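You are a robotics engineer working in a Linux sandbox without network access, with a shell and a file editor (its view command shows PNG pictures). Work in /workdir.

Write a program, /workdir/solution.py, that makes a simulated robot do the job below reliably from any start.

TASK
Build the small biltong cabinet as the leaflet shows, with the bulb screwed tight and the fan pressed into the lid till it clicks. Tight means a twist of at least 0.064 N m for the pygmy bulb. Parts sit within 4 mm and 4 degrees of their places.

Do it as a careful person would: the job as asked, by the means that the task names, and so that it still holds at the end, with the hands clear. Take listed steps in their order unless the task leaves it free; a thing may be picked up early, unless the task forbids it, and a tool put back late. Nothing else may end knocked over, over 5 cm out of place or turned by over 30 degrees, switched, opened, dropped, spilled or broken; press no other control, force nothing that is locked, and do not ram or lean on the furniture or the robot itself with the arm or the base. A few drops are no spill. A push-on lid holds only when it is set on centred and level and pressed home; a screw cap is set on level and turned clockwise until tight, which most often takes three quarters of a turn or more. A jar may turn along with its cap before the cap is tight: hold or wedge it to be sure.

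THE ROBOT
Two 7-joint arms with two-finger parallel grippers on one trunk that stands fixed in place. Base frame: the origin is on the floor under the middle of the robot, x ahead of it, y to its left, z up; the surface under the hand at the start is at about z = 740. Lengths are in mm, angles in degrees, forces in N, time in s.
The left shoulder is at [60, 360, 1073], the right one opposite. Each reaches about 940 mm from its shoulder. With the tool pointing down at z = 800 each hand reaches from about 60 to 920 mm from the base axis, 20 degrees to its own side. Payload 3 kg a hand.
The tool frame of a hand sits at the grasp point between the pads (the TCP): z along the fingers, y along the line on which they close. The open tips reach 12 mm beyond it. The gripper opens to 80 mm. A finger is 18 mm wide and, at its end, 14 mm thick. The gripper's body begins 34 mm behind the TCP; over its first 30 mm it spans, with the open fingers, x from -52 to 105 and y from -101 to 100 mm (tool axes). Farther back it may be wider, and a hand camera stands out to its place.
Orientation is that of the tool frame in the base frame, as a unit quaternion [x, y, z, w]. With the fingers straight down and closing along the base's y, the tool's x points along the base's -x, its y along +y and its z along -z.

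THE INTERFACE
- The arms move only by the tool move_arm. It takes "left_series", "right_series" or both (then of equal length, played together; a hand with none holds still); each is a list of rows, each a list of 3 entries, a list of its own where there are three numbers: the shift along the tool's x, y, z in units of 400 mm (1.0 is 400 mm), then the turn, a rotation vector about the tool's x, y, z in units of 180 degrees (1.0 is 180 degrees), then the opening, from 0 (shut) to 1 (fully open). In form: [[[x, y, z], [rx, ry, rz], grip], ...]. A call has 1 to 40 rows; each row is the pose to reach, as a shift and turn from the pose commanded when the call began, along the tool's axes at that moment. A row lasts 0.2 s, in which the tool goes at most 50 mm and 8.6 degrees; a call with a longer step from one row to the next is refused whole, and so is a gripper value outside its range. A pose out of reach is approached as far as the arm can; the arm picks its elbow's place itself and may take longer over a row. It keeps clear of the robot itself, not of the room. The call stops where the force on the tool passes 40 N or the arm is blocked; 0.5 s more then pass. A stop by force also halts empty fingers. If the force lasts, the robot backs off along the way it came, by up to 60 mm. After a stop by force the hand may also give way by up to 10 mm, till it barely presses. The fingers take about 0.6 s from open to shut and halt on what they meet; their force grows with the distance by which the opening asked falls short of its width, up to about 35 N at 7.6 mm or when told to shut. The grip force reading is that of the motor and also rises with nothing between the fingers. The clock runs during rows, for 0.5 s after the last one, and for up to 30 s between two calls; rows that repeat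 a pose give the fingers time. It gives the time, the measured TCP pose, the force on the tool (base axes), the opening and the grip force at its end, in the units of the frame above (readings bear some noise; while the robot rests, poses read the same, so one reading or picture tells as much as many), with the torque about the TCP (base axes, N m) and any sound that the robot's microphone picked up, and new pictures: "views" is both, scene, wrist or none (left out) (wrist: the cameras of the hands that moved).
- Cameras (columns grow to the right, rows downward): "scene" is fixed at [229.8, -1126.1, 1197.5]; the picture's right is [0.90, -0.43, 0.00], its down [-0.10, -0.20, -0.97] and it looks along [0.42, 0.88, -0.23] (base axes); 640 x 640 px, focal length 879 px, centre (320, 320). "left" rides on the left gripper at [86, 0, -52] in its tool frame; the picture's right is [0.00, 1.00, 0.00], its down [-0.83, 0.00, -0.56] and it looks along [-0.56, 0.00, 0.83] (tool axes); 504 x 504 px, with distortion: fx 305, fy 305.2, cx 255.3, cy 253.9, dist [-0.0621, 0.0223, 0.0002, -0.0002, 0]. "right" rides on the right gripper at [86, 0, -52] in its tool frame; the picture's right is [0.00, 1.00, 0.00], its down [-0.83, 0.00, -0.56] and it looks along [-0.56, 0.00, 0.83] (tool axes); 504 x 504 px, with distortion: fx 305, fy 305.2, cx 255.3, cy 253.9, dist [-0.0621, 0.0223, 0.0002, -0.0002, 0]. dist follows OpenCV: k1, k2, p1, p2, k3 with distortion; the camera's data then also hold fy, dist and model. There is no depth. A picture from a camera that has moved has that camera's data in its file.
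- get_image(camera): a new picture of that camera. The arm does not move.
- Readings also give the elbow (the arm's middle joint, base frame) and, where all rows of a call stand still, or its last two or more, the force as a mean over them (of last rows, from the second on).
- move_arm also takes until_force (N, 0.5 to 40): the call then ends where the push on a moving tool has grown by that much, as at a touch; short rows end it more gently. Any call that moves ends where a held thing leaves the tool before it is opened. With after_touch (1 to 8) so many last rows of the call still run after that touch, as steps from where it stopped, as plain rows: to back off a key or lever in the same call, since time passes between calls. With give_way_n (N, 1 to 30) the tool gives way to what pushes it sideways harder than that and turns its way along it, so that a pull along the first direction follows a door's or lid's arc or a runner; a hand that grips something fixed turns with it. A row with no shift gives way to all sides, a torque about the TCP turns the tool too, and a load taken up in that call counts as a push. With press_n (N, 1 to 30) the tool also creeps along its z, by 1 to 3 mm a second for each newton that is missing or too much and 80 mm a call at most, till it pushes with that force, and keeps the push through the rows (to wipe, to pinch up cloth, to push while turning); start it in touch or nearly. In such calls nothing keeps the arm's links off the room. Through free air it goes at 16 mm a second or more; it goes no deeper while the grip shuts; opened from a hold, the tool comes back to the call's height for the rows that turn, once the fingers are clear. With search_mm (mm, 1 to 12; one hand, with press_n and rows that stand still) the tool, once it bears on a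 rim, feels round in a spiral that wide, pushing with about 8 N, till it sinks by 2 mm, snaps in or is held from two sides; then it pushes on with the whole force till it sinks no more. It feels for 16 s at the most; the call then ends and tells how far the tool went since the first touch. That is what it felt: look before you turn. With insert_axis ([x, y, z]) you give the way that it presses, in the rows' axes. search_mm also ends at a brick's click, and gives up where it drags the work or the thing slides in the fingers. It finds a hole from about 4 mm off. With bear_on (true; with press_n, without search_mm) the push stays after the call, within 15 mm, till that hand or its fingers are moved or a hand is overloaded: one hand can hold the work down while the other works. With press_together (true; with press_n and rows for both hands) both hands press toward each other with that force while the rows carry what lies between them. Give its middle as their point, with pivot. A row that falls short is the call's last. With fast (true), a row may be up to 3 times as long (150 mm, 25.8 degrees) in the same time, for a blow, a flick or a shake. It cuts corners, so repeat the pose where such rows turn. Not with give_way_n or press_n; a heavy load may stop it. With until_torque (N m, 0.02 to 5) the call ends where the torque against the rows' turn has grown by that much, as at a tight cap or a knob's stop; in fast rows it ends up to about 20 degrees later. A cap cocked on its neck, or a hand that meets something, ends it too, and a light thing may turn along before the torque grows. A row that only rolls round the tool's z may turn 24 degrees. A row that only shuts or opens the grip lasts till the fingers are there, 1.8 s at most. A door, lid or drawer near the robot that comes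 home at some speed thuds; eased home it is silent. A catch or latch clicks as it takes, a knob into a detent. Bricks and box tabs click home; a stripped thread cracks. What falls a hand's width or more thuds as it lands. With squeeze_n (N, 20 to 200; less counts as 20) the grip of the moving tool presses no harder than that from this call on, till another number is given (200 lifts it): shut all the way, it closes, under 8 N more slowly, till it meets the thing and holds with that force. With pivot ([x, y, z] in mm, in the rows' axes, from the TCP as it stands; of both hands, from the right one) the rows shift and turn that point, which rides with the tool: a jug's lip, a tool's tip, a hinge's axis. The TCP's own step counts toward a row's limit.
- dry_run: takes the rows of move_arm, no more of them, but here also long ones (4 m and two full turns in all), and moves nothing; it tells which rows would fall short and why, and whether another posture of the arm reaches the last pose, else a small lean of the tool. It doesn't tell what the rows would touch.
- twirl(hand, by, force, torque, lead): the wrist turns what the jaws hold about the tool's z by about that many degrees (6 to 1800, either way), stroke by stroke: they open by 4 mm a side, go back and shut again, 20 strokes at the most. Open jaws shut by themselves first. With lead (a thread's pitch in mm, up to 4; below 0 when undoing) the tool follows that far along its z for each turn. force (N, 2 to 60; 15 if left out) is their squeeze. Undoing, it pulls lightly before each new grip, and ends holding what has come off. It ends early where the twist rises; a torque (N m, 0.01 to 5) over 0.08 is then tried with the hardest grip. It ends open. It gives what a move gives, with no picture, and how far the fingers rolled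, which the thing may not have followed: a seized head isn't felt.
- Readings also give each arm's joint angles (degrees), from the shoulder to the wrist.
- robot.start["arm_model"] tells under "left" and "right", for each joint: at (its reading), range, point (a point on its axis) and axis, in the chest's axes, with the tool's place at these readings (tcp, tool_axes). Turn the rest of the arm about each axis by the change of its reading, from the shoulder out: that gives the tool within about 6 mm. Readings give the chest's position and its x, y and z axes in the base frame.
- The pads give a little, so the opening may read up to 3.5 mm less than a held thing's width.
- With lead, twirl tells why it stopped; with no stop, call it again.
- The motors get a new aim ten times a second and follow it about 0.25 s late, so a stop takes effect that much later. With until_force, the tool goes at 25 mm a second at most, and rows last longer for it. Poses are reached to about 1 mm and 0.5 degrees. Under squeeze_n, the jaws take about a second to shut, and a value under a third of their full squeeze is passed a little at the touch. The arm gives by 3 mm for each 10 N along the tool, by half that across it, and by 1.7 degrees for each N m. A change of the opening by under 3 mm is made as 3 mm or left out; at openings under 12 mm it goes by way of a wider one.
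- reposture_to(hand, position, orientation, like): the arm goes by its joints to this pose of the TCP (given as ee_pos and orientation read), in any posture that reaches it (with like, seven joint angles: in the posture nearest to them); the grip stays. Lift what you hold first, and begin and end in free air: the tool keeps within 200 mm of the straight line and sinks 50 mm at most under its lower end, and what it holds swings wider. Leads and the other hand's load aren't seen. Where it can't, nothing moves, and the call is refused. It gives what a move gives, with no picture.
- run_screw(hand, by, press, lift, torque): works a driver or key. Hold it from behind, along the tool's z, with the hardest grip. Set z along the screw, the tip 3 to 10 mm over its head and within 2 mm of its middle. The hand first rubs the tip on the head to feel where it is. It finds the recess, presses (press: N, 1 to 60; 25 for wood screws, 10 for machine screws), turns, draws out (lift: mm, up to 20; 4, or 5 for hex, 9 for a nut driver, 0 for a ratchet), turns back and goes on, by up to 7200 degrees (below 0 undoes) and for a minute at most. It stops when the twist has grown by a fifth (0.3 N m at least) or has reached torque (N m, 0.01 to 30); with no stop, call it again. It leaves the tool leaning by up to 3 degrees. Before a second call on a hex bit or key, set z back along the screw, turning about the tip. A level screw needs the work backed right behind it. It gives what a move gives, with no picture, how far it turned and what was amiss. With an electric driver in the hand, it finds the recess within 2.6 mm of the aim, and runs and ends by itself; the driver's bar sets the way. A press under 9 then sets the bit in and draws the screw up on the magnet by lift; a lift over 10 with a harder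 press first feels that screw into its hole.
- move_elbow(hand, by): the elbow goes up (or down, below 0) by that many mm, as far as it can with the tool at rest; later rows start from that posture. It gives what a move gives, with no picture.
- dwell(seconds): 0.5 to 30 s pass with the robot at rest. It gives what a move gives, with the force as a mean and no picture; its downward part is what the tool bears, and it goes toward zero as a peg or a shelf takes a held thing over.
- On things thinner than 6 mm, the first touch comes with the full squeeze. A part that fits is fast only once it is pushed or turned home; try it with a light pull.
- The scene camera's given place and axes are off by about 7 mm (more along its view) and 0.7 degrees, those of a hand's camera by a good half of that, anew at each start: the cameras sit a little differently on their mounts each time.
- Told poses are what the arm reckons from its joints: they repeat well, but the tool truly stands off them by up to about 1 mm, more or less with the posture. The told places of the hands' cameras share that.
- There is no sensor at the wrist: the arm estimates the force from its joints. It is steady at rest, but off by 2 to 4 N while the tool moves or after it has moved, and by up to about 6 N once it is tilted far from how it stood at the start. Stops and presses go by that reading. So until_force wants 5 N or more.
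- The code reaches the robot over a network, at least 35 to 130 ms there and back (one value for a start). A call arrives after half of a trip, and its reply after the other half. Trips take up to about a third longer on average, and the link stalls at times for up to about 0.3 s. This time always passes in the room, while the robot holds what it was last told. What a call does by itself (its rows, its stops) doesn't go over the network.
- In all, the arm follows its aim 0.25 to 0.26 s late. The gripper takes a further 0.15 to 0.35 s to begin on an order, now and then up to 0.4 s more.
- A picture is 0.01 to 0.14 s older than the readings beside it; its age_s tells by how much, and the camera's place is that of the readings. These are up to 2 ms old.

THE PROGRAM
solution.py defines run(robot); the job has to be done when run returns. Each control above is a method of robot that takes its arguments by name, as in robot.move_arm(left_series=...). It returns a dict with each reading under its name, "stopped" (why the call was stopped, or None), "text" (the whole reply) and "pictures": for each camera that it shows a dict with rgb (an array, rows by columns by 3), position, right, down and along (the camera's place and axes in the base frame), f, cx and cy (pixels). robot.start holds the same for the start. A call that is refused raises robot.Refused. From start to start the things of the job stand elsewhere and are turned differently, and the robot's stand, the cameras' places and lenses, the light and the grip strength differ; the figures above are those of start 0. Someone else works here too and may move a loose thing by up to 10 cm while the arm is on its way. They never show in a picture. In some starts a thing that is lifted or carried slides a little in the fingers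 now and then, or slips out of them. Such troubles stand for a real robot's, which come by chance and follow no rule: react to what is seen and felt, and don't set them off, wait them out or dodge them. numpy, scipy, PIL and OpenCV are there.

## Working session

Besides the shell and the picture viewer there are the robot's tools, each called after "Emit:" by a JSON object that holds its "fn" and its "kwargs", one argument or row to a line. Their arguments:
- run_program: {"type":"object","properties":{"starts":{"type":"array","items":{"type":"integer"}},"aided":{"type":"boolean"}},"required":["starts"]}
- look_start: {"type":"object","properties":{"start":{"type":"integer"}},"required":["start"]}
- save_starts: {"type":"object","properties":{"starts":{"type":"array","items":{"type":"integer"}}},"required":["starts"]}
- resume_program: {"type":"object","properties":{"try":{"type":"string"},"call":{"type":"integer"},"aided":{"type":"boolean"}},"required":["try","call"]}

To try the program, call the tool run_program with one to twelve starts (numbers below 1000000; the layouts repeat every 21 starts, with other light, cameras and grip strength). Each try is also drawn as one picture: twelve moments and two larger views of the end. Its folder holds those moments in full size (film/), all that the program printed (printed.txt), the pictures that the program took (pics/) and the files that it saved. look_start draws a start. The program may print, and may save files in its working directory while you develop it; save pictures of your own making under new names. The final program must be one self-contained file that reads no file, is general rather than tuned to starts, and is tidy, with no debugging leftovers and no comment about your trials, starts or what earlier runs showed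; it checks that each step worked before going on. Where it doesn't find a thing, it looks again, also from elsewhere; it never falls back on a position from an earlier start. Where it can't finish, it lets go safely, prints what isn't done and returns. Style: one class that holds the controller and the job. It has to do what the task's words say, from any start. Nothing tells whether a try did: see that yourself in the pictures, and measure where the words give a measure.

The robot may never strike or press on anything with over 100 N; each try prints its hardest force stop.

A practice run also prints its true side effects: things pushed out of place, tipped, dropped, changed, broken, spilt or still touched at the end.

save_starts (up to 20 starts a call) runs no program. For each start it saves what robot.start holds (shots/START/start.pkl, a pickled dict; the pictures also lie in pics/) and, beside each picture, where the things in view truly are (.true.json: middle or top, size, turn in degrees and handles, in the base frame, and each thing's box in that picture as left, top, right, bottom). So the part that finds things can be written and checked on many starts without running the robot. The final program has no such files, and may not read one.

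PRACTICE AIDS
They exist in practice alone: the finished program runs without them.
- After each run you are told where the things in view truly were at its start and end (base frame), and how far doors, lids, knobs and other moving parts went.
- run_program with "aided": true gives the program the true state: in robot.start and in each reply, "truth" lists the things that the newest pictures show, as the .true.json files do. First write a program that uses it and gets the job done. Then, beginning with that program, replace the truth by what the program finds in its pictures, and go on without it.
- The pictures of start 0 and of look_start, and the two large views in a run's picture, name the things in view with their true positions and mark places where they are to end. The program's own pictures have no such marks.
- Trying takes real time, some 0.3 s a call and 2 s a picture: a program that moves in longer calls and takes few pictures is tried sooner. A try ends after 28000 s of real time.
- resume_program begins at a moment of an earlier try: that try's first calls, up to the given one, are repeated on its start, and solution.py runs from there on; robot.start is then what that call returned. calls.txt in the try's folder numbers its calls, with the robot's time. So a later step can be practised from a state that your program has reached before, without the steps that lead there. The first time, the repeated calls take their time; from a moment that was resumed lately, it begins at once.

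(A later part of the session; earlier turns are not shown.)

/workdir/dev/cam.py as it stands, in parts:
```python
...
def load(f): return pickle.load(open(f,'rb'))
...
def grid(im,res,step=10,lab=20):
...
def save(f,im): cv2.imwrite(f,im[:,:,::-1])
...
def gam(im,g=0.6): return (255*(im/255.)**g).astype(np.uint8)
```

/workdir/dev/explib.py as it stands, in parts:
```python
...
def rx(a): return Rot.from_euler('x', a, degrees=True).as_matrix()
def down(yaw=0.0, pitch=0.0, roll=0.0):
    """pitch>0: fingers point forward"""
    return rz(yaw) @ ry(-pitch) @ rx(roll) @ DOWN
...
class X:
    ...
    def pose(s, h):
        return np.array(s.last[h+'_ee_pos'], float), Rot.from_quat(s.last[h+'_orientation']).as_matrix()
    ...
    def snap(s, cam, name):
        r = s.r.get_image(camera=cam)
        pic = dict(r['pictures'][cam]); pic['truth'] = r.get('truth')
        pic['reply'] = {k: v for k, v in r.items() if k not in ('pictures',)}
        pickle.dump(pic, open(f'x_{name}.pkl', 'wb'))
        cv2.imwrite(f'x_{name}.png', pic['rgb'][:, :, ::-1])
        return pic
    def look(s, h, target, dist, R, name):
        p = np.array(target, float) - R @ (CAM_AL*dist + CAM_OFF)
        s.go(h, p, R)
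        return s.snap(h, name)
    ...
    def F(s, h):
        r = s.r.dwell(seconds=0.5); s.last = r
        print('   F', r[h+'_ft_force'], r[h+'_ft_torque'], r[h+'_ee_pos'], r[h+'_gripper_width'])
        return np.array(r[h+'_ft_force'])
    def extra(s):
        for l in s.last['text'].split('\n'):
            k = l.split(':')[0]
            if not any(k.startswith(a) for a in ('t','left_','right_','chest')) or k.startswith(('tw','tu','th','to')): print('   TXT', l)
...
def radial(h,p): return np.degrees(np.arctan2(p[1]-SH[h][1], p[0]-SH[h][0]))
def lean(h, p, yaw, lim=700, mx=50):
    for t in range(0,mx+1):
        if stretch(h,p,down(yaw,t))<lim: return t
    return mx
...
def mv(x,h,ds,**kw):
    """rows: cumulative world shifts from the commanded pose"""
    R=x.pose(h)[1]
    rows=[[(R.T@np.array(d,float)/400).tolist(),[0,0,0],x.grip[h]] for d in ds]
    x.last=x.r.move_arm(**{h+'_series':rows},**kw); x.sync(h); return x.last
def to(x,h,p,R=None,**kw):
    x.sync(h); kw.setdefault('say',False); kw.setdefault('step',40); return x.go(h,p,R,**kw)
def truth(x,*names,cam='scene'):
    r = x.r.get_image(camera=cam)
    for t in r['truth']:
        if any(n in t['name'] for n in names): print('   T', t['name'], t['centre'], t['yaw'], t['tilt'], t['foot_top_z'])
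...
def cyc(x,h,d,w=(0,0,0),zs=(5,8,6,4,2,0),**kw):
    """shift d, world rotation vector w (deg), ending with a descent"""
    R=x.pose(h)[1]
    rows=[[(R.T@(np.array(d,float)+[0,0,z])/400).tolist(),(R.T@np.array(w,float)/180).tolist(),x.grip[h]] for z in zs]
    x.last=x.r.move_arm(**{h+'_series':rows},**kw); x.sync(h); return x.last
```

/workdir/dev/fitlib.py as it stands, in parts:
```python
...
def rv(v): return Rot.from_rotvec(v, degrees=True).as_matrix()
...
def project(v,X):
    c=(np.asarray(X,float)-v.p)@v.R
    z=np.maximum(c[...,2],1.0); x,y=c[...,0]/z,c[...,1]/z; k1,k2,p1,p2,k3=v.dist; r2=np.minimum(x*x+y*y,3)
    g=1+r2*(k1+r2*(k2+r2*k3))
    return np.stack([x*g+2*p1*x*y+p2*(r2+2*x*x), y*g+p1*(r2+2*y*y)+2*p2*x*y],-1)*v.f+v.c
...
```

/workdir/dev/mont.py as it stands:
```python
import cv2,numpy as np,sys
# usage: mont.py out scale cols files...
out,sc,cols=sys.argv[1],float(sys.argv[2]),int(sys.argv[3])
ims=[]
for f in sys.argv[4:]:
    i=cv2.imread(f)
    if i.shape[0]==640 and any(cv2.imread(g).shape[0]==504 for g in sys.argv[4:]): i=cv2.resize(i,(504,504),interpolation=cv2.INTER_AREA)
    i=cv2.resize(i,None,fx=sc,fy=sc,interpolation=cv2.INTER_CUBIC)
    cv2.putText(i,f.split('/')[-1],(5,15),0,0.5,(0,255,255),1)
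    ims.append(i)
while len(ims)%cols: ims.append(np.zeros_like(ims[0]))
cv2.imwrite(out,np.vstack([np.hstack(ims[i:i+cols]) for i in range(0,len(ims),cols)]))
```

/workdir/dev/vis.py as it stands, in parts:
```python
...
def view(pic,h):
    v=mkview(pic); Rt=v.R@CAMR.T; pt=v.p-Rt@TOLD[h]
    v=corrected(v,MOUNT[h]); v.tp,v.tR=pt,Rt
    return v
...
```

View /tmp/m.png

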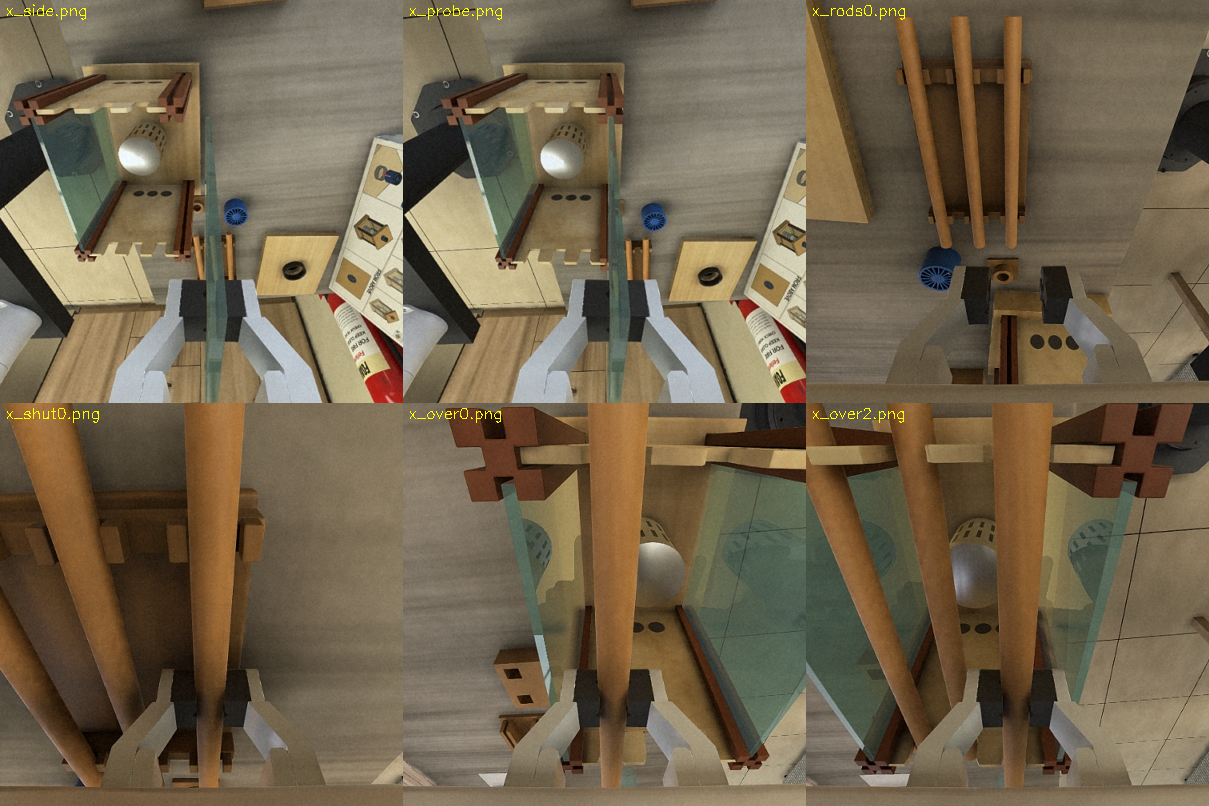

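```bash
cd /workdir; cat > dev/e13.py <<'EOF'
def run(robot):
    x = X(robot); h='right'; x.grip[h]=0.22
    b=np.array([610.04,169.8,774.3,-5.42])
    P=np.array([883,-187,771.5]); yaw=radial(h,P); pit=lean(h,P,yaw); print(yaw,pit); R=down(yaw,pit)
    to(x,h,[750,-187,950],R,grip=1); to(x,h,P+[-20,0,90],R,say=True); x.snap(h,'l0'); to(x,h,P+[0,0,30],R,say=True); x.snap(h,'l1')
    to(x,h,P,R,step=3,until_force=6,say=True); to(x,h,None,grip=0,hold=2,say=True,squeeze_n=200); x.snap(h,'l2')
    mv(x,h,[[0,0,z] for z in (5,12,25,40)]); x.F(h); x.snap(h,'l3'); truth(x,'lid')
    to(x,h,[780,-150,950],R); to(x,h,[620,-150,1050],R,say=True); x.snap(h,'l4'); truth(x,'lid')
    # tilt to show the underside to the scene camera and the left hand
    to(x,h,[600,-60,1120],rx(60)@R,say=True); x.snap('scene','l5'); truth(x,'lid')
    t=[q for q in x.r.get_image(camera='scene')['truth'] if 'lid' in q['name']][0]['centre']
    x.look('left',t,270,down(-90,45),'l6')
    x.look('left',t,200,down(-90,60),'l7')
    to(x,'left',[450,450,1100],down(-90,30)); to(x,'left',[400,500,1050],down(0))
    to(x,h,[620,-100,1050],R,say=True); truth(x,'lid')
EOF
cat dev/explib.py dev/e13.py > solution.py
```

```text
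(no output)
```

Emit:
{"fn": "resume_program", "kwargs": {
  "try": "017_start0",
  "call": 495,
  "aided": true
}}

```text
start 0: the program ran to its end; ended at 830 s after 28 calls; force stops 0; side effects: bb lid is still touched; picture: runs/018_start0/film.png
truly, at the start (base frame, mm): cabinet base middle [822.0, 193.0, 768.0], turned -79.0 degrees; grooved post middle [738.0, 417.0, 843.0], turned -90.0 degrees; grooved post middle [738.0, 353.0, 843.0], turned -90.0 degrees; grooved post middle [802.0, 417.0, 843.0], turned -90.0 degrees; grooved post middle [802.0, 353.0, 843.0], turned -90.0 degrees; clear wide panel middle [810.0, 555.0, 832.0], turned -90.0 degrees; notched end panel middle [690.0, 555.0, 832.0], turned -90.0 degrees; clear wide panel middle [870.0, 555.0, 832.0], turned -90.0 degrees; notched end panel middle [750.0, 555.0, 832.0], turned -90.0 degrees; hanging rod middle [660.0, -150.0, 764.0], turned -90.0 degrees; hanging rod middle [694.0, -150.0, 764.0], turned -90.0 degrees; hanging rod middle [730.0, -150.0, 764.0], turned -90.0 degrees; slotted drip shield middle [867.0, 5.0, 778.0], turned -105.0 degrees; cabinet lid middle [883.0, -187.0, 756.0], turned -95.0 degrees; pygmy bulb middle [670.0, 15.0, 771.0], turned -90.0 degrees; blue fan middle [746.0, -2.0, 756.0], turned -81.0 degrees
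truly, at the end (base frame, mm): cabinet base middle [611.0, 170.0, 768.0], turned -95.0 degrees; grooved post middle [543.0, 91.0, 847.0], turned -94.0 degrees; grooved post middle [663.0, 79.0, 847.0], turned -95.0 degrees; grooved post middle [559.0, 260.0, 847.0], turned -95.0 degrees; grooved post middle [678.0, 249.0, 847.0], turned -95.0 degrees; clear wide panel middle [551.0, 176.0, 859.0], turned 85.0 degrees; notched end panel middle [603.0, 85.0, 859.0], turned 174.0 degrees; clear wide panel middle [671.0, 165.0, 859.0], turned 85.0 degrees; notched end panel middle [619.0, 255.0, 859.0], turned 175.0 degrees; hanging rod middle [641.0, 167.0, 928.0], turned -96.0 degrees; hanging rod middle [611.0, 170.0, 928.0], turned -96.0 degrees; hanging rod middle [580.0, 173.0, 928.0], turned -95.0 degrees; cabinet lid middle [619.0, -100.0, 1034.0], turned -96.0 degrees; blue fan middle [746.0, -2.0, 756.0], turned -81.0 degrees
11.871113861257474 21
right t 800.5 at [ 862.8 -188.1  862.6] err [-0.2 -1.1  1.1] [ 0.09 -0.07  0.28] F [0.8, 1.4, -1.5] T [0.07, -0.09, 0.03] w 79.9 0.0 q [8.3, 55.3, 5.3, 71.3, -6.7, 32.6, 3.4]  
right t 801.8 at [ 883.1 -187.6  801.5] err [ 0.1 -0.6  0. ] [ 0.07  0.04 -0.3 ] F [0.1, 1.6, -0.3] T [-0.21, -0.15, -0.11] w 79.9 0.0 q [8.9, 67.6, 4.7, 57.8, -6.6, 33.7, 3.1]  
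right t 805.4 at [ 883.5 -186.3  771.9] err [0.5 0.7 0.4] [ 0.08 -0.08 -0.3 ] F [-1.5, 0.7, 4.3] T [-0.26, -0.12, 0.01] w 79.9 0.1 q [9.3, 72.1, 4.4, 54.1, -6.6, 33.0, 3.2]  
right t 807.2 at [ 883.6 -185.9  771.9] err [0.1 0.4 0. ] [-0.09 -0.14  0.57] F [-0.5, 2.8, 4.0] T [-0.26, -0.11, 0.12] w 53.6 35.1 q [9.2, 72.1, 4.6, 54.1, -6.7, 32.9, 2.7]  
   F [0.5, 1.3, -4.3] [0.02, -0.12, -0.05] [883.1, -186.0, 811.1] 53.6
   T cabinet lid [883.0, -186.0, 795.0] -95.0 0 [779.0, 811.0]
right t 814.1 at [ 619.4 -148.3 1050.5] err [-0.6  1.7  0.5] [-0.14  0.13  0.13] F [1.1, 1.4, -3.3] T [-0.02, -0.05, 0.03] w 53.6 34.9 q [14.9, 1.4, 6.2, 126.9, -6.6, 31.3, 14.1]  
   T cabinet lid [619.0, -149.0, 1036.0] -95.0 0 [1019.0, 1052.0]
right t 816.5 at [ 600.3  -60.4 1120.8] err [ 0.3 -0.4  0.8] [-0.27  0.   -0.26] F [0.9, -0.9, -4.2] T [0.52, -0.03, 0.24] w 53.6 35.1 q [17.0, -1.8, 6.0, 126.5, 93.7, 39.7, -48.4]  
   T cabinet lid [600.0, -46.0, 1113.0] -101.0 60 [1008.0, 1219.0]
left t 820.0 at [ 599.6  120.5 1188.3] err [-0.4 -1.  -0.2] [ 0.18  0.13 -0.32] F [-0.4, -1.4, 2.1] T [0.13, 0.0, -0.08] w 24.1 0.1 q [23.5, -1.5, -11.0, 110.9, 47.6, 67.9, -95.5]  
left t 821.1 at [ 599.5   65.8 1147.6] err [-0.5  0.3  0.1] [ 0.2  -0.01 -0.18] F [2.0, -2.2, 3.0] T [0.07, 0.05, -0.22] w 24.1 0.1 q [24.8, 2.8, -9.1, 115.4, 68.5, 64.0, -109.0]  
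right t 829.4 at [ 620.2 -100.1 1049.7] err [ 0.2 -0.1 -0.3] [ 0.26  0.17 -0.14] F [-0.1, 1.6, -2.9] T [-0.07, -0.2, -0.11] w 53.6 35.4 q [19.9, 4.7, 5.5, 122.7, -9.4, 32.6, 20.7]  
   T cabinet lid [619.0, -100.0, 1034.0] -96.0 0 [1017.0, 1050.0]
```

```bash
cd /workdir; python dev/mont.py /tmp/m.png 1 3 runs/018_start0/x_{l0,l1,l3,l5,l6,l7}.png; tail -1 runs/018_start0/calls.txt; head -5 runs/018_start0/printed.txt | cut -c1-200
```

```text
523 829.5 s get_image
11.871113861257474 21
right t 800.5 at [ 862.8 -188.1  862.6] err [-0.2 -1.1  1.1] [ 0.09 -0.07  0.28] F [0.8, 1.4, -1.5] T [0.07, -0.09, 0.03] w 79.9 0.0 q [8.3, 55.3, 5.3, 71.3, -6.7, 32.6, 3.4]  
right t 801.8 at [ 883.1 -187.6  801.5] err [ 0.1 -0.6  0. ] [ 0.07  0.04 -0.3 ] F [0.1, 1.6, -0.3] T [-0.21, -0.15, -0.11] w 79.9 0.0 q [8.9, 67.6, 4.7, 57.8, -6.6, 33.7, 3.1]  
right t 805.4 at [ 883.5 -186.3  771.9] err [0.5 0.7 0.4] [ 0.08 -0.08 -0.3 ] F [-1.5, 0.7, 4.3] T [-0.26, -0.12, 0.01] w 79.9 0.1 q [9.3, 72.1, 4.4, 54.1, -6.6, 33.0, 3.2]  
right t 807.2 at [ 883.6 -185.9  771.9] err [0.1 0.4 0. ] [-0.09 -0.14  0.57] F [-0.5, 2.8, 4.0] T [-0.26, -0.11, 0.12] w 53.6 35.1 q [9.2, 72.1, 4.6, 54.1, -6.7, 32.9, 2.7]  
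```

View /tmp/m.png

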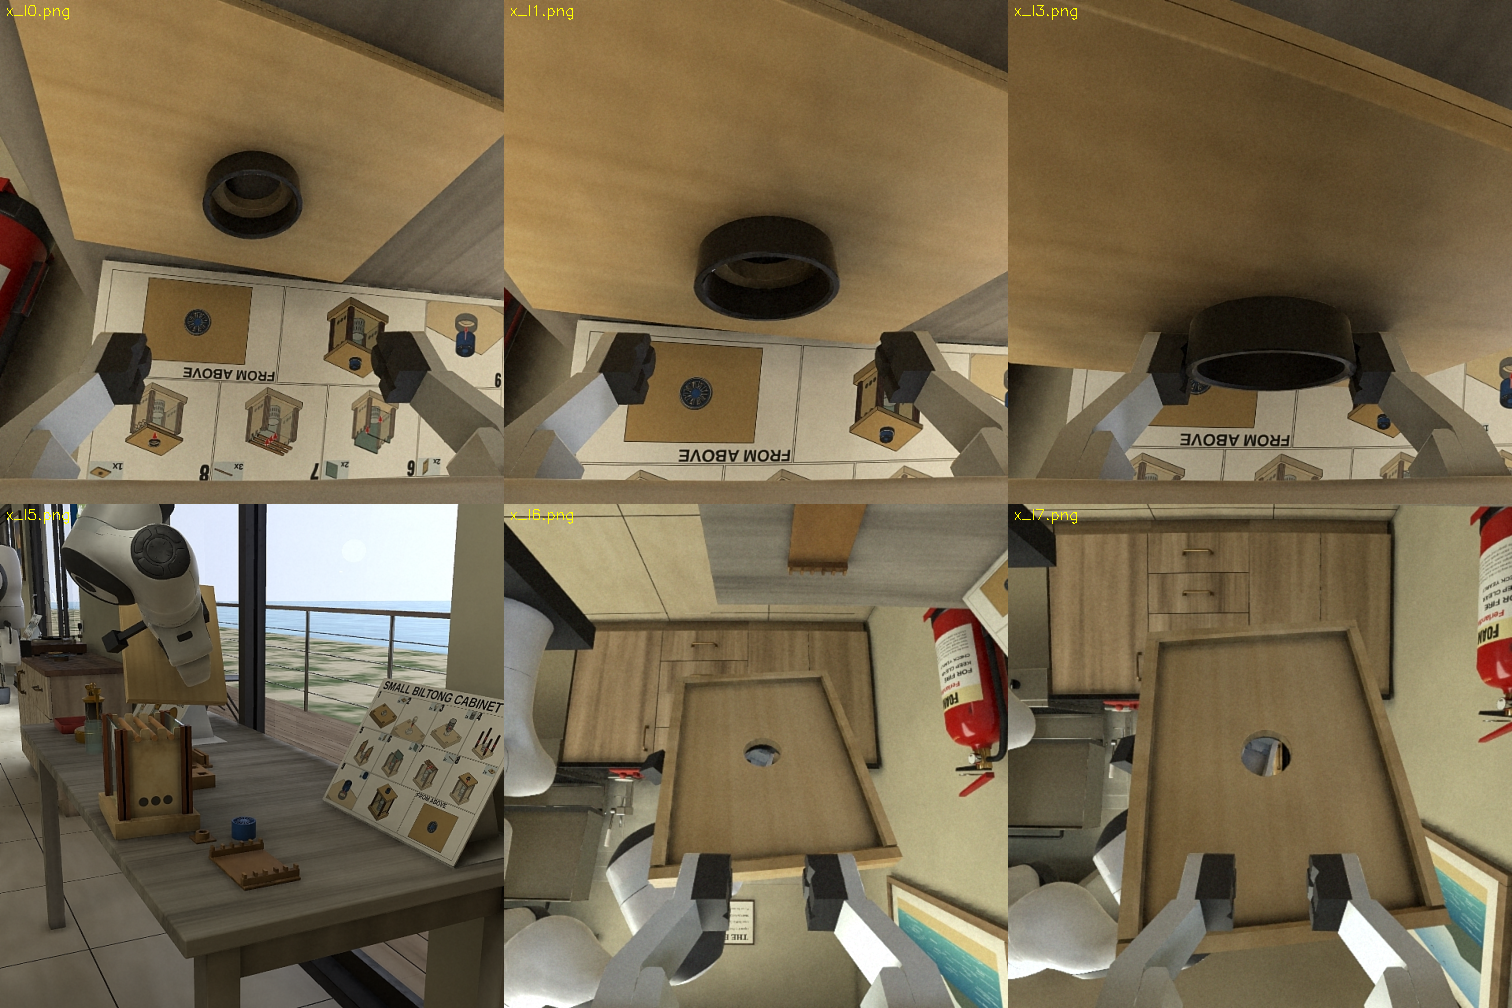

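```bash
cd /workdir; python - <<'EOF'
import sys; sys.path.insert(0,'dev')
import pickle; from vis import *
import cam
np.set_printoptions(precision=2,suppress=True)
L=lambda f,h: view(pickle.load(open(f,'rb')),h)
def circ(r,z,a0=0,a1=360,n=60):
    a=np.radians(np.linspace(a0,a1,n,endpoint=False)); P=np.c_[r*np.cos(a),r*np.sin(a),np.full(n,z)]
    return np.stack([P,P+0.5*np.c_[-np.sin(a),np.cos(a),0*a],P-0.5*np.c_[np.cos(a),np.sin(a),0*a]],1)
# underside
p=pickle.load(open('runs/018_start0/x_l7.pkl','rb')); print([t for t in p['truth'] if 'lid' in t['name']])
v=view(p,'left')
Rl=rv([60,0,0])@rv([0,0,-5.4]); c=np.array([600,-46,1113.])+Rl@[0,0,-16]
from scipy.optimize import least_squares
uv=np.array([[141,121],[348,116],[441,417],[109,445]])
def res(x):
    R=rv(x[3:])@Rl; P=np.array([[-81,-106,0],[81,-106,0],[81,106,0],[-81,106,0.]])@R.T+c+x[:3]
    return (project(v,P)-uv).ravel()
s=least_squares(res,np.zeros(6)); print(s.x,s.fun)
R=rv(s.x[3:])@Rl; c=c+s.x[:3]
def ortho(v,o,a,b,nu,nv,res):
    A=(np.arange(nu)-(nu-1)/2)*res; B=(np.arange(nv)-(nv-1)/2)*res
    X=np.array(o,float)+A[None,:,None]*np.array(a,float)+B[:,None,None]*np.array(b,float)
    uv=project(v,X).astype(np.float32); return cv2.remap(v.rgb,uv[...,0],uv[...,1],cv2.INTER_CUBIC).clip(0,255).astype(np.uint8)
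im1=cam.grid(cam.gam(ortho(v,c,R[:,0],R[:,1],720,920,0.25),0.7),0.25)
v=L('runs/018_start0/x_l0.pkl','right'); v1=L('runs/018_start0/x_l1.pkl','right')
a=cam.grid(cam.gam(ortho(v,[883,-187,772],[0,1,0],[1,0,0],460,460,0.15),0.4),0.15,5,10)
b=cam.grid(cam.gam(ortho(v1,[883,-187,772],[0,1,0],[1,0,0],460,460,0.15),0.4),0.15,5,10)
v=L('runs/010_start0/x_fan0.pkl','right'); v1=L('runs/010_start0/x_fan1.pkl','right')
a2=cam.grid(cam.gam(ortho(v,[746,-2,772],[0,1,0],[1,0,0],460,460,0.15),0.6),0.15,5,10)
b2=cam.grid(cam.gam(ortho(v1,[746,-2,772],[0,1,0],[1,0,0],460,460,0.2),0.6),0.2,5,10)
cam.save('/tmp/m.png',np.hstack([im1,np.vstack([a,b]),np.vstack([a2,b2])]))
EOF
```

```text
[{'name': 'cabinet lid', 'centre': [600.0, -47.0, 1113.0], 'size': [212.0, 162.0, 32.0], 'yaw': -101.0, 'tilt': 60, 'foot_top_z': [1007.0, 1219.0]}]
[ 0.49 -2.77 -3.75  0.26 -1.29 -1.16] [ 1.71  0.97  2.05 -0.88 -1.27 -2.34 -1.16  2.12]
```

View /tmp/m.png

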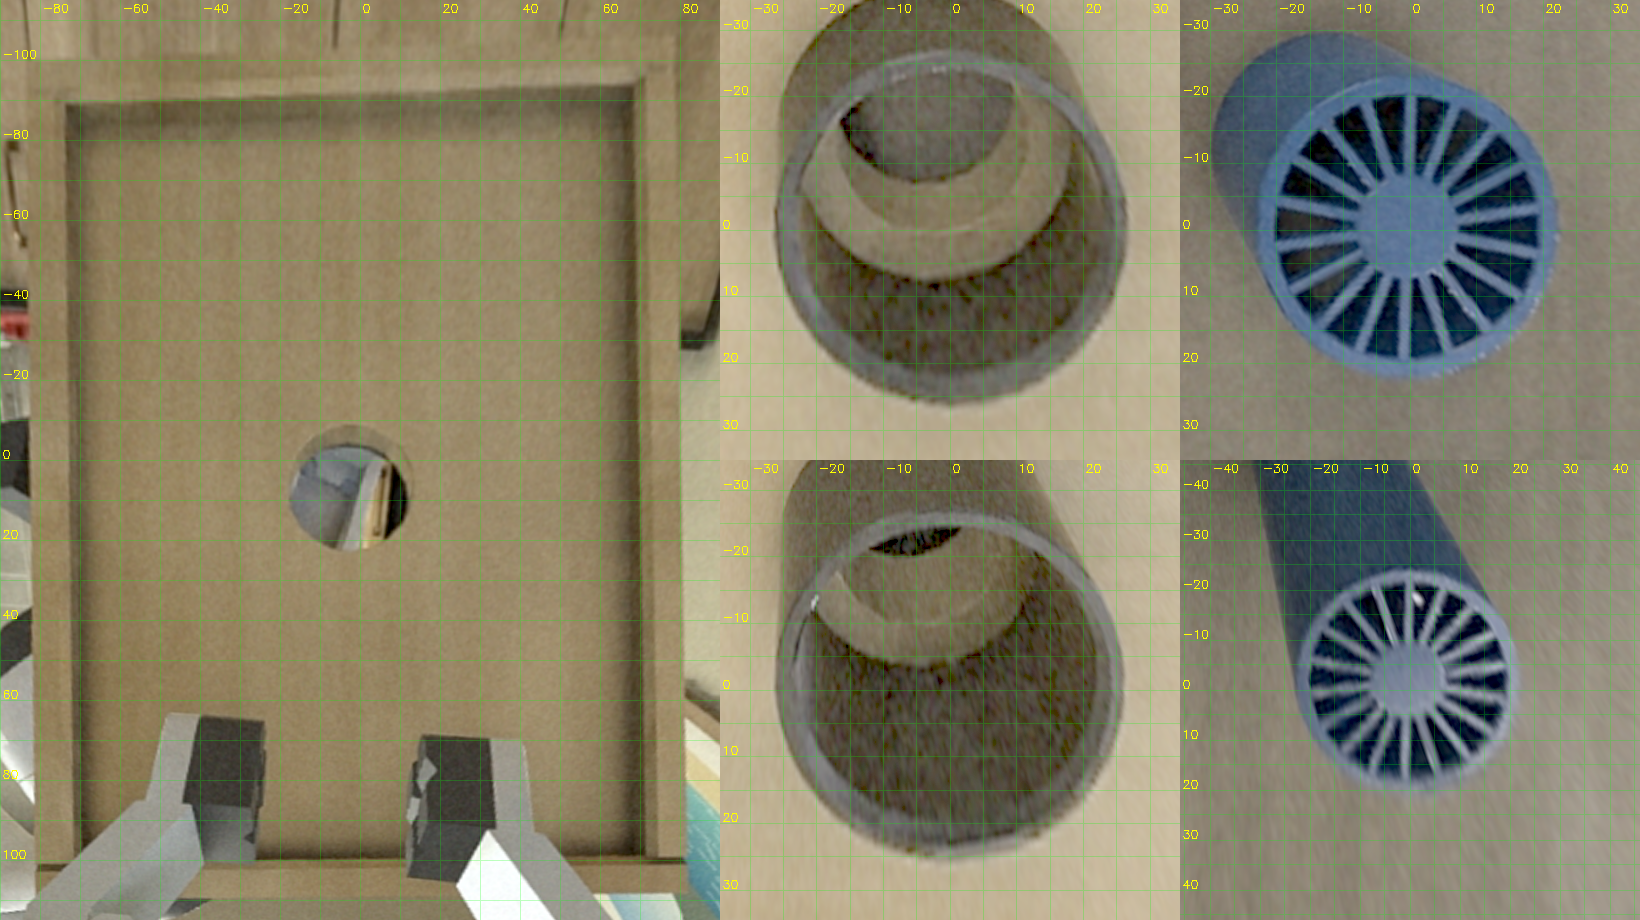

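```bash
cd /workdir; cat > dev/e14.py <<'EOF'
def run(robot):
    x = X(robot); h='right'; x.grip[h]=0
    R=x.pose(h)[1]
    to(x,h,[612,20,1020],R); x.snap(h,'a0'); to(x,h,[612,170,1000],R,say=True); to(x,h,[612,170,985],R,step=8,say=True); x.snap(h,'a1'); truth(x,'lid')
    r=mv(x,h,[[0,0,-z] for z in np.arange(1.5,32,1.5)],until_force=9); print('   seat',r[h+'_ee_pos'],r[h+'_ft_force'],r['stopped']); truth(x,'lid')
    to(x,h,None,grip=1,hold=2); mv(x,h,[[0,0,z] for z in (10,25,50,70)]); truth(x,'lid','post'); x.snap(h,'a2')
    to(x,h,[700,-50,1040],down(10),say=True); to(x,h,[746,-2,900],down(-20),say=True); x.snap(h,'f0'); to(x,h,[746,-2,800],down(-20),say=True); x.snap(h,'f1')
    to(x,h,[746,-2,769],down(-20),step=8,say=True); to(x,h,None,grip=0,hold=2,say=True); x.snap(h,'f2')
    mv(x,h,[[0,0,z] for z in (10,25,50,90,130,170,210,250,270)]); x.snap(h,'f3'); truth(x,'fan')
    to(x,h,[611,170,1039],down(30),say=True); x.snap(h,'f4');  to(x,h,[611,170,1006],down(30),step=8,say=True); x.snap(h,'f5'); truth(x,'fan','lid')
    for k in range(3):
        r=mv(x,h,[[0,0,-z] for z in np.arange(1.5,24,1.5)],until_force=(6,15,28)[k]); print('   seat',r[h+'_ee_pos'],r[h+'_ft_force'],r['stopped']); x.extra(); print([k for k in r if not k.startswith(('left','right'))]); truth(x,'fan','lid')
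    x.snap(h,'f6')
    mv(x,h,[[0,0,z] for z in (1,2,3,3)]); x.F(h);  truth(x,'fan','lid'); mv(x,h,[[0,0,-z] for z in (1,2,3,3)])
    to(x,h,None,grip=1,hold=2); mv(x,h,[[0,0,z] for z in (10,25,50,70)]); truth(x,'lid','fan'); x.snap(h,'f7')
    to(x,h,[450,-200,1080],down(0))
EOF
cat dev/explib.py dev/e14.py > solution.py
```

```text
(no output)
```

Emit:
{"fn": "resume_program", "kwargs": {
  "try": "018_start0",
  "call": 523,
  "aided": true
}}

```text
start 0: the program ran to its end; ended at 874 s after 44 calls; force stops 0; side effects: none; picture: runs/019_start0/film.png
truly, at the start (base frame, mm): cabinet base middle [822.0, 193.0, 768.0], turned -79.0 degrees; grooved post middle [738.0, 417.0, 843.0], turned -90.0 degrees; grooved post middle [738.0, 353.0, 843.0], turned -90.0 degrees; grooved post middle [802.0, 417.0, 843.0], turned -90.0 degrees; grooved post middle [802.0, 353.0, 843.0], turned -90.0 degrees; clear wide panel middle [810.0, 555.0, 832.0], turned -90.0 degrees; notched end panel middle [690.0, 555.0, 832.0], turned -90.0 degrees; clear wide panel middle [870.0, 555.0, 832.0], turned -90.0 degrees; notched end panel middle [750.0, 555.0, 832.0], turned -90.0 degrees; hanging rod middle [660.0, -150.0, 764.0], turned -90.0 degrees; hanging rod middle [694.0, -150.0, 764.0], turned -90.0 degrees; hanging rod middle [730.0, -150.0, 764.0], turned -90.0 degrees; slotted drip shield middle [867.0, 5.0, 778.0], turned -105.0 degrees; cabinet lid middle [883.0, -187.0, 756.0], turned -95.0 degrees; pygmy bulb middle [670.0, 15.0, 771.0], turned -90.0 degrees; blue fan middle [746.0, -2.0, 756.0], turned -81.0 degrees
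truly, at the end (base frame, mm): cabinet base middle [611.0, 170.0, 768.0], turned -95.0 degrees; grooved post middle [543.0, 91.0, 848.0], turned -95.0 degrees; grooved post middle [663.0, 79.0, 847.0], turned -95.0 degrees; grooved post middle [559.0, 261.0, 848.0], turned -95.0 degrees; grooved post middle [679.0, 250.0, 848.0], turned -95.0 degrees; clear wide panel middle [551.0, 176.0, 859.0], turned 85.0 degrees; notched end panel middle [603.0, 85.0, 859.0], turned 175.0 degrees; clear wide panel middle [671.0, 165.0, 859.0], turned 85.0 degrees; notched end panel middle [619.0, 256.0, 859.0], turned 175.0 degrees; hanging rod middle [641.0, 168.0, 928.0], turned -96.0 degrees; hanging rod middle [611.0, 172.0, 928.0], turned -96.0 degrees; hanging rod middle [580.0, 174.0, 928.0], turned -95.0 degrees; slotted drip shield middle [611.0, 170.0, 813.0], turned -85.0 degrees; cabinet lid middle [609.0, 180.0, 961.0], turned -90.0 degrees; blue fan middle [606.0, 184.0, 987.0], turned -24.0 degrees
stopped in row 5 (right hand): the force on the tool changed by as much as was asked; the commanded pose now lies on the row's line, as far along as the tool got
   TXT right joints allow a turn about the tool's z of: [110.0, -240.0]
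   TXT stops so far: 1, the hardest at 40 N
   TXT stopped in row 5 (right hand): the force on the tool changed by as much as was asked; the commanded pose now lies on the row's line, as far along as the tool got
['stopped', 'text', 't', 'chest position', 'chest axes', 'stops so far', 'stopped in row 5 (right hand)', 'truth', 'pictures']
   T cabinet lid [610.0, 179.0, 961.0] -90.0 1 [944.0, 978.0]
   T blue fan [611.0, 171.0, 993.0] -31.0 0 [977.0, 1009.0]
   seat [611.2, 170.8, 1005.4] [0.7, 0.6, 0.0] stopped in row 8 (right hand): the force on the tool changed by as much as was asked; the commanded pose now lies on the row's line, as far along as the tool got
   TXT right joints allow a turn about the tool's z of: [110.0, -240.0]
   TXT stops so far: 1, the hardest at 40 N
   TXT stopped in row 8 (right hand): the force on the tool changed by as much as was asked; the commanded pose now lies on the row's line, as far along as the tool got
['stopped', 'text', 't', 'chest position', 'chest axes', 'stops so far', 'stopped in row 8 (right hand)', 'truth', 'pictures']
   T cabinet lid [610.0, 179.0, 961.0] -90.0 0 [944.0, 978.0]
   T blue fan [612.0, 171.0, 993.0] -31.0 0 [977.0, 1009.0]
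   seat [611.4, 171.0, 1005.7] [1.2, -0.5, 0.1] stopped in row 15 (right hand): the force on the tool changed by as much as was asked; the commanded pose now lies on the row's line, as far along as the tool got
   TXT right joints allow a turn about the tool's z of: [110.0, -240.0]
   TXT stops so far: 1, the hardest at 40 N
   TXT stopped in row 15 (right hand): the force on the tool changed by as much as was asked; the commanded pose now lies on the row's line, as far along as the tool got
['stopped', 'text', 't', 'chest position', 'chest axes', 'stops so far', 'stopped in row 15 (right hand)', 'truth', 'pictures']
   T cabinet lid [608.0, 178.0, 961.0] -90.0 0 [944.0, 978.0]
   T blue fan [612.0, 171.0, 993.0] -31.0 0 [977.0, 1009.0]
   F [0.4, 1.0, -2.8] [0.0, 0.06, -0.07] [610.3, 170.5, 1007.6] 44.6
   T cabinet lid [609.0, 178.0, 961.0] -90.0 1 [943.0, 979.0]
   T blue fan [611.0, 170.0, 995.0] -31.0 1 [979.0, 1012.0]
   T cabinet lid [609.0, 180.0, 961.0] -90.0 4 [935.0, 987.0]
   T blue fan [606.0, 184.0, 987.0] -24.0 41 [953.0, 1020.0]
```

```bash
cd /workdir; python dev/mont.py /tmp/m.png 0.8 4 runs/019_start0/x_{a0,a1,a2,f0,f3,f4,f5,f7}.png; tail -1 runs/019_start0/calls.txt; head -20 runs/019_start0/printed.txt | cut -c1-150
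```

```text
567 874.2 s move_arm
right t 834.2 at [611.8 170.2 999.4] err [-0.2  0.2 -0.6] [-0.01  0.11  0.  ] F [0.4, 0.5, -3.0] T [0.05, -0.09, -0.01] w 52.9 33.2 q [39.1, 34.5, 8.1
right t 835.2 at [611.4 170.2 985.4] err [-0.6  0.2  0.4] [-0.21 -0.36  0.06] F [0.3, 1.8, -1.2] T [-0.13, -0.14, -0.03] w 52.9 32.9 q [39.5, 35.3, 7.
   T cabinet lid [612.0, 170.0, 969.0] -91.0 0 [953.0, 985.0]
   seat [611.4, 170.2, 977.7] [0.1, 2.5, -1.4] stopped in row 11 (right hand): the force on the tool changed by as much as was asked; the commanded po
   T cabinet lid [612.0, 170.0, 961.0] -91.0 0 [945.0, 977.0]
   T grooved post [543.0, 91.0, 847.0] -94.0 0 [750.0, 945.0]
   T grooved post [663.0, 79.0, 847.0] -95.0 0 [750.0, 945.0]
   T grooved post [559.0, 260.0, 847.0] -95.0 0 [750.0, 945.0]
   T grooved post [678.0, 249.0, 847.0] -95.0 0 [750.0, 945.0]
   T cabinet lid [611.0, 170.0, 961.0] -91.0 0 [945.0, 977.0]
right t 843.5 at [ 700.7  -50.2 1039.8] err [ 0.7 -0.2 -0.2] [0.08 0.35 0.33] F [0.3, 0.8, 0.0] T [0.0, 0.02, -0.11] w 79.9 0.0 q [18.7, 31.8, 9.5, 78
right t 845.0 at [747.   -2.1 900.2] err [ 1.  -0.1  0.2] [-0.21  0.15 -0.15] F [1.0, 0.9, -0.8] T [0.02, 0.06, -0.15] w 79.9 0.1 q [25.4, 53.9, 3.6, 
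right t 846.2 at [746.4  -2.2 800.3] err [ 0.4 -0.2  0.3] [-0.06 -0.34 -0.04] F [1.4, 1.0, -1.9] T [-0.12, 0.12, -0.1] w 79.9 0.0 q [25.7, 62.4, 3.1, 
right t 847.8 at [745.6  -2.1 768.6] err [-0.4 -0.1 -0.4] [ 0.25  0.07 -0.04] F [0.5, 0.1, -0.4] T [0.17, 0.08, -0.12] w 79.9 0.0 q [25.6, 66.2, 3.2, 
right t 849.4 at [745.4  -2.1 768.3] err [-0.2  0.  -0.3] [0. 0. 0.] F [0.5, 0.2, -0.3] T [0.17, 0.08, -0.11] w 44.6 35.2 q [25.6, 66.2, 3.2, 58.5, -3
   T blue fan [746.0, -2.0, 1026.0] -81.0 0 [1010.0, 1042.0]
right t 854.1 at [ 611.1  169.2 1038.3] err [ 0.1 -0.8 -0.7] [-0.08 -0.14 -0.2 ] F [-0.2, -0.4, -0.3] T [0.15, -0.05, -0.23] w 44.6 35.1 q [37.0, 46.1
right t 855.9 at [ 610.4  170.4 1007. ] err [-0.6  0.4  1. ] [ 0.06 -0.22  0.27] F [-0.2, 0.8, -2.0] T [-0.1, -0.14, -0.23] w 44.6 35.3 q [36.6, 46.3,
   T cabinet lid [610.0, 180.0, 961.0] -89.0 2 [941.0, 981.0]
   T blue fan [611.0, 171.0, 994.0] -31.0 0 [978.0, 1010.0]
```

View /tmp/m.png

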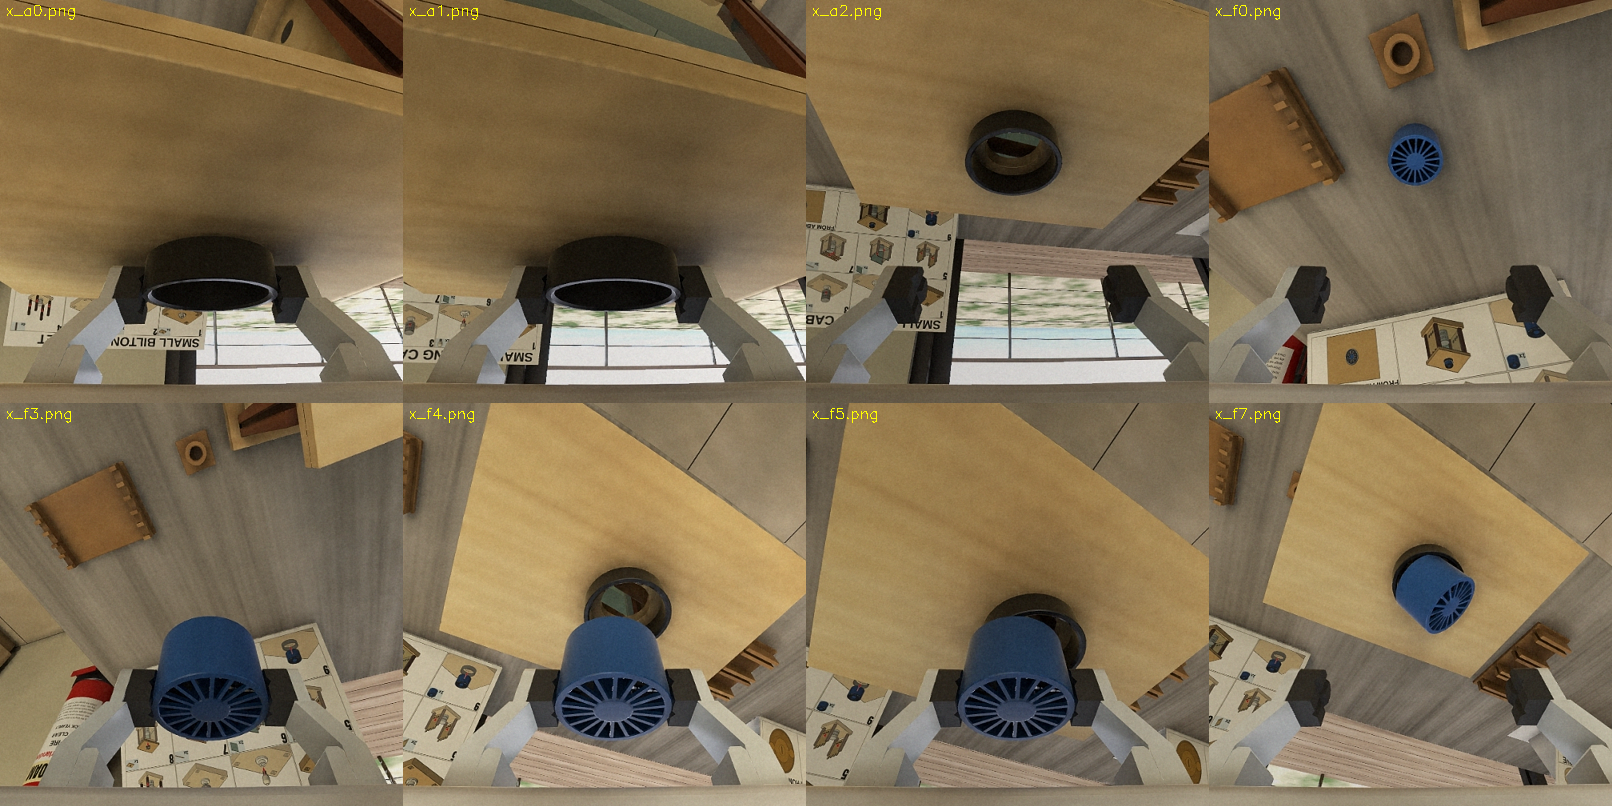

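```bash
cd /workdir; awk '$2>833 && $2<838' runs/019_start0/calls.txt | tr '\n' ';'; cat > dev/e15.py <<'EOF'
def run(robot):
    x = X(robot); h='right'; x.grip[h]=0
    cyc(x,h,[-0.7,0,0],[0,0,-4.4]); truth(x,'lid')
    r=mv(x,h,[[0,0,-z] for z in np.arange(1.5,32,1.5)],until_force=9); print('   seat',r[h+'_ee_pos'],r[h+'_ft_force'],r['stopped']); truth(x,'lid')
    to(x,h,None,grip=1,hold=2); mv(x,h,[[0,0,z] for z in (10,25,50,70)]); truth(x,'lid','post'); x.snap(h,'a2')
    Rf=down(-75)
    to(x,h,[700,-50,1040],down(10)); to(x,h,[746,-2,1040],down(100)); Rf=down(135);to(x,h,[746,-2,1040],Rf); to(x,h,[746,-2,800],Rf,say=True); x.snap(h,'f1')
    to(x,h,[746,-2,769],Rf,step=8,say=True); to(x,h,None,grip=0,hold=2,say=True); x.snap(h,'f2')
    mv(x,h,[[0,0,z] for z in (10,25,50,90,130,170,210,250,270)]); truth(x,'fan','lid')
    to(x,h,[611,170,1039],down(30),say=True); x.snap(h,'f4');  to(x,h,[611,170,1002],down(30),step=8,say=True); x.snap(h,'f5'); truth(x,'fan','lid')
    for k in range(3):
        r=mv(x,h,[[0,0,-z] for z in np.arange(1.5,30,1.5)],until_force=(6,15,28)[k]); print('   seat',r[h+'_ee_pos'],r[h+'_ft_force'],r['stopped']); x.extra(); print([k for k in r if not k.startswith(('left','right'))]); truth(x,'fan','lid')
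    x.snap(h,'f6')
    mv(x,h,[[0,0,z] for z in (1,2,3,3)]); x.F(h);  truth(x,'fan','lid'); mv(x,h,[[0,0,-z] for z in (1,2,3,3)])
    to(x,h,None,grip=1,hold=2); mv(x,h,[[0,0,z] for z in (10,25,50,70)]); truth(x,'lid','fan'); x.snap(h,'f7')
    to(x,h,[450,-200,1080],down(0))
EOF
cat dev/explib.py dev/e15.py > solution.py
```

```text
526 834.2 s move_arm;527 835.2 s move_arm;528 835.4 s get_image;529 835.5 s get_image;
```

Emit:
{"fn": "resume_program", "kwargs": {
  "try": "019_start0",
  "call": 529,
  "aided": true
}}

```text
start 0: the program ran to its end; ended at 887 s after 39 calls; force stops 0; side effects: none; picture: runs/020_start0/film.png
truly, at the start (base frame, mm): cabinet base middle [822.0, 193.0, 768.0], turned -79.0 degrees; grooved post middle [738.0, 417.0, 843.0], turned -90.0 degrees; grooved post middle [738.0, 353.0, 843.0], turned -90.0 degrees; grooved post middle [802.0, 417.0, 843.0], turned -90.0 degrees; grooved post middle [802.0, 353.0, 843.0], turned -90.0 degrees; clear wide panel middle [810.0, 555.0, 832.0], turned -90.0 degrees; notched end panel middle [690.0, 555.0, 832.0], turned -90.0 degrees; clear wide panel middle [870.0, 555.0, 832.0], turned -90.0 degrees; notched end panel middle [750.0, 555.0, 832.0], turned -90.0 degrees; hanging rod middle [660.0, -150.0, 764.0], turned -90.0 degrees; hanging rod middle [694.0, -150.0, 764.0], turned -90.0 degrees; hanging rod middle [730.0, -150.0, 764.0], turned -90.0 degrees; slotted drip shield middle [867.0, 5.0, 778.0], turned -105.0 degrees; cabinet lid middle [883.0, -187.0, 756.0], turned -95.0 degrees; pygmy bulb middle [670.0, 15.0, 771.0], turned -90.0 degrees; blue fan middle [746.0, -2.0, 756.0], turned -81.0 degrees
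truly, at the end (base frame, mm): cabinet base middle [611.0, 170.0, 768.0], turned -95.0 degrees; grooved post middle [543.0, 91.0, 848.0], turned -94.0 degrees; grooved post middle [663.0, 80.0, 848.0], turned -95.0 degrees; grooved post middle [559.0, 260.0, 848.0], turned -95.0 degrees; grooved post middle [679.0, 249.0, 848.0], turned -95.0 degrees; clear wide panel middle [551.0, 176.0, 859.0], turned 85.0 degrees; notched end panel middle [603.0, 85.0, 859.0], turned 174.0 degrees; clear wide panel middle [671.0, 165.0, 859.0], turned 85.0 degrees; notched end panel middle [619.0, 255.0, 859.0], turned 175.0 degrees; hanging rod middle [641.0, 167.0, 928.0], turned -96.0 degrees; hanging rod middle [611.0, 170.0, 928.0], turned -96.0 degrees; hanging rod middle [580.0, 173.0, 928.0], turned -95.0 degrees; slotted drip shield middle [611.0, 170.0, 813.0], turned -85.0 degrees; cabinet lid middle [611.0, 169.0, 953.0], turned -95.0 degrees; blue fan middle [611.0, 169.0, 970.0], turned 173.0 degrees
t hand): the force on the tool changed by as much as was asked; the commanded pose now lies on the row's line, as far along as the tool got
   TXT right joints allow a turn about the tool's z of: [110.0, -240.0]
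   TXT stops so far: 1, the hardest at 40 N
   TXT stopped in row 16 (right hand): the force on the tool changed by as much as was asked; the commanded pose now lies on the row's line, as far along as the tool got
['stopped', 'text', 't', 'chest position', 'chest axes', 'stops so far', 'stopped in row 16 (right hand)', 'truth', 'pictures']
   T cabinet lid [611.0, 170.0, 953.0] -95.0 0 [937.0, 969.0]
   T blue fan [611.0, 170.0, 971.0] 173.0 0 [955.0, 988.0]
   seat [611.6, 170.3, 982.6] [0.3, 2.3, -0.8] stopped in row 9 (right hand): the force on the tool changed by as much as was asked; the commanded pose now lies on the row's line, as far along as the tool got
   TXT right joints allow a turn about the tool's z of: [110.0, -240.0]
   TXT heard: snap
   TXT stops so far: 1, the hardest at 40 N
   TXT stopped in row 9 (right hand): the force on the tool changed by as much as was asked; the commanded pose now lies on the row's line, as far along as the tool got
['stopped', 'text', 't', 'chest position', 'chest axes', 'heard', 'stops so far', 'stopped in row 9 (right hand)', 'truth', 'pictures']
   T cabinet lid [612.0, 170.0, 953.0] -95.0 0 [937.0, 969.0]
   T blue fan [612.0, 170.0, 970.0] 173.0 0 [954.0, 986.0]
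   seat [612.0, 170.1, 982.4] [1.4, 1.3, 1.4] stopped in row 15 (right hand): the force on the tool changed by as much as was asked; the commanded pose now lies on the row's line, as far along as the tool got
   TXT right joints allow a turn about the tool's z of: [110.0, -240.0]
   TXT stops so far: 1, the hardest at 40 N
   TXT stopped in row 15 (right hand): the force on the tool changed by as much as was asked; the commanded pose now lies on the row's line, as far along as the tool got
['stopped', 'text', 't', 'chest position', 'chest axes', 'stops so far', 'stopped in row 15 (right hand)', 'truth', 'pictures']
   T cabinet lid [612.0, 170.0, 953.0] -95.0 0 [937.0, 969.0]
   T blue fan [612.0, 170.0, 970.0] 173.0 0 [954.0, 986.0]
   F [1.7, 2.1, -3.8] [-0.11, 0.2, -0.07] [611.2, 169.7, 984.2] 45.0
   T cabinet lid [611.0, 170.0, 955.0] -95.0 1 [938.0, 972.0]
   T blue fan [611.0, 170.0, 972.0] 173.0 1 [956.0, 988.0]
   T cabinet lid [611.0, 169.0, 953.0] -95.0 0 [937.0, 969.0]
   T blue fan [611.0, 169.0, 970.0] 173.0 0 [954.0, 986.0]
```

```bash
cd /workdir; python dev/mont.py /tmp/m.png 0.8 4 runs/020_start0/x_{f4,f5,f6,f7}.png; head -18 runs/020_start0/printed.txt | cut -c1-130
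```

```text
   T cabinet lid [612.0, 170.0, 969.0] -94.0 0 [953.0, 985.0]
   seat [610.8, 171.0, 969.3] [0.7, 0.5, -1.6] stopped in row 17 (right hand): the force on the tool changed by as much as was ask
   T cabinet lid [611.0, 171.0, 953.0] -95.0 0 [937.0, 969.0]
   T grooved post [543.0, 91.0, 847.0] -94.0 0 [750.0, 945.0]
   T grooved post [663.0, 79.0, 847.0] -95.0 0 [750.0, 945.0]
   T grooved post [559.0, 260.0, 847.0] -95.0 0 [750.0, 945.0]
   T grooved post [678.0, 249.0, 847.0] -95.0 0 [750.0, 945.0]
   T cabinet lid [611.0, 170.0, 953.0] -95.0 0 [937.0, 969.0]
right t 853.6 at [745.7  -1.7 800.9] err [-0.3  0.3  0.9] [ 0.11 -0.04 -0.39] F [1.0, 0.5, -2.1] T [0.09, 0.06, -0.11] w 79.9 0.0 
right t 855.1 at [745.8  -2.6 768.4] err [-0.2 -0.6 -0.6] [ 0.11 -0.04  0.08] F [0.6, 0.6, 0.0] T [0.0, -0.08, -0.2] w 79.9 0.1 q 
right t 856.9 at [745.9  -2.6 768.4] err [0.1 0.  0. ] [0. 0. 0.] F [0.7, 0.6, 0.0] T [0.02, -0.07, -0.19] w 45.0 35.0 q [15.6, 68
   T cabinet lid [611.0, 170.0, 953.0] -95.0 0 [937.0, 969.0]
   T blue fan [746.0, 0.0, 1026.0] -81.0 0 [1010.0, 1042.0]
right t 863.0 at [ 611.7  169.6 1039. ] err [ 0.7 -0.4  0. ] [ 0.14 -0.08  0.38] F [0.0, -1.0, -0.5] T [0.09, -0.07, -0.18] w 45.0
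right t 864.7 at [ 611.5  169.4 1001.5] err [ 0.5 -0.6 -0.5] [ 0.19  0.17 -0.2 ] F [0.9, 2.9, 0.9] T [-0.22, 0.09, -0.19] w 45.0 3
   T cabinet lid [611.0, 170.0, 953.0] -95.0 0 [937.0, 969.0]
   T blue fan [612.0, 169.0, 989.0] 173.0 0 [973.0, 1006.0]
   seat [611.3, 170.0, 983.7] [1.5, 0.5, 0.8] stopped in row 16 (right hand): the force on the tool changed by as much as was aske
```

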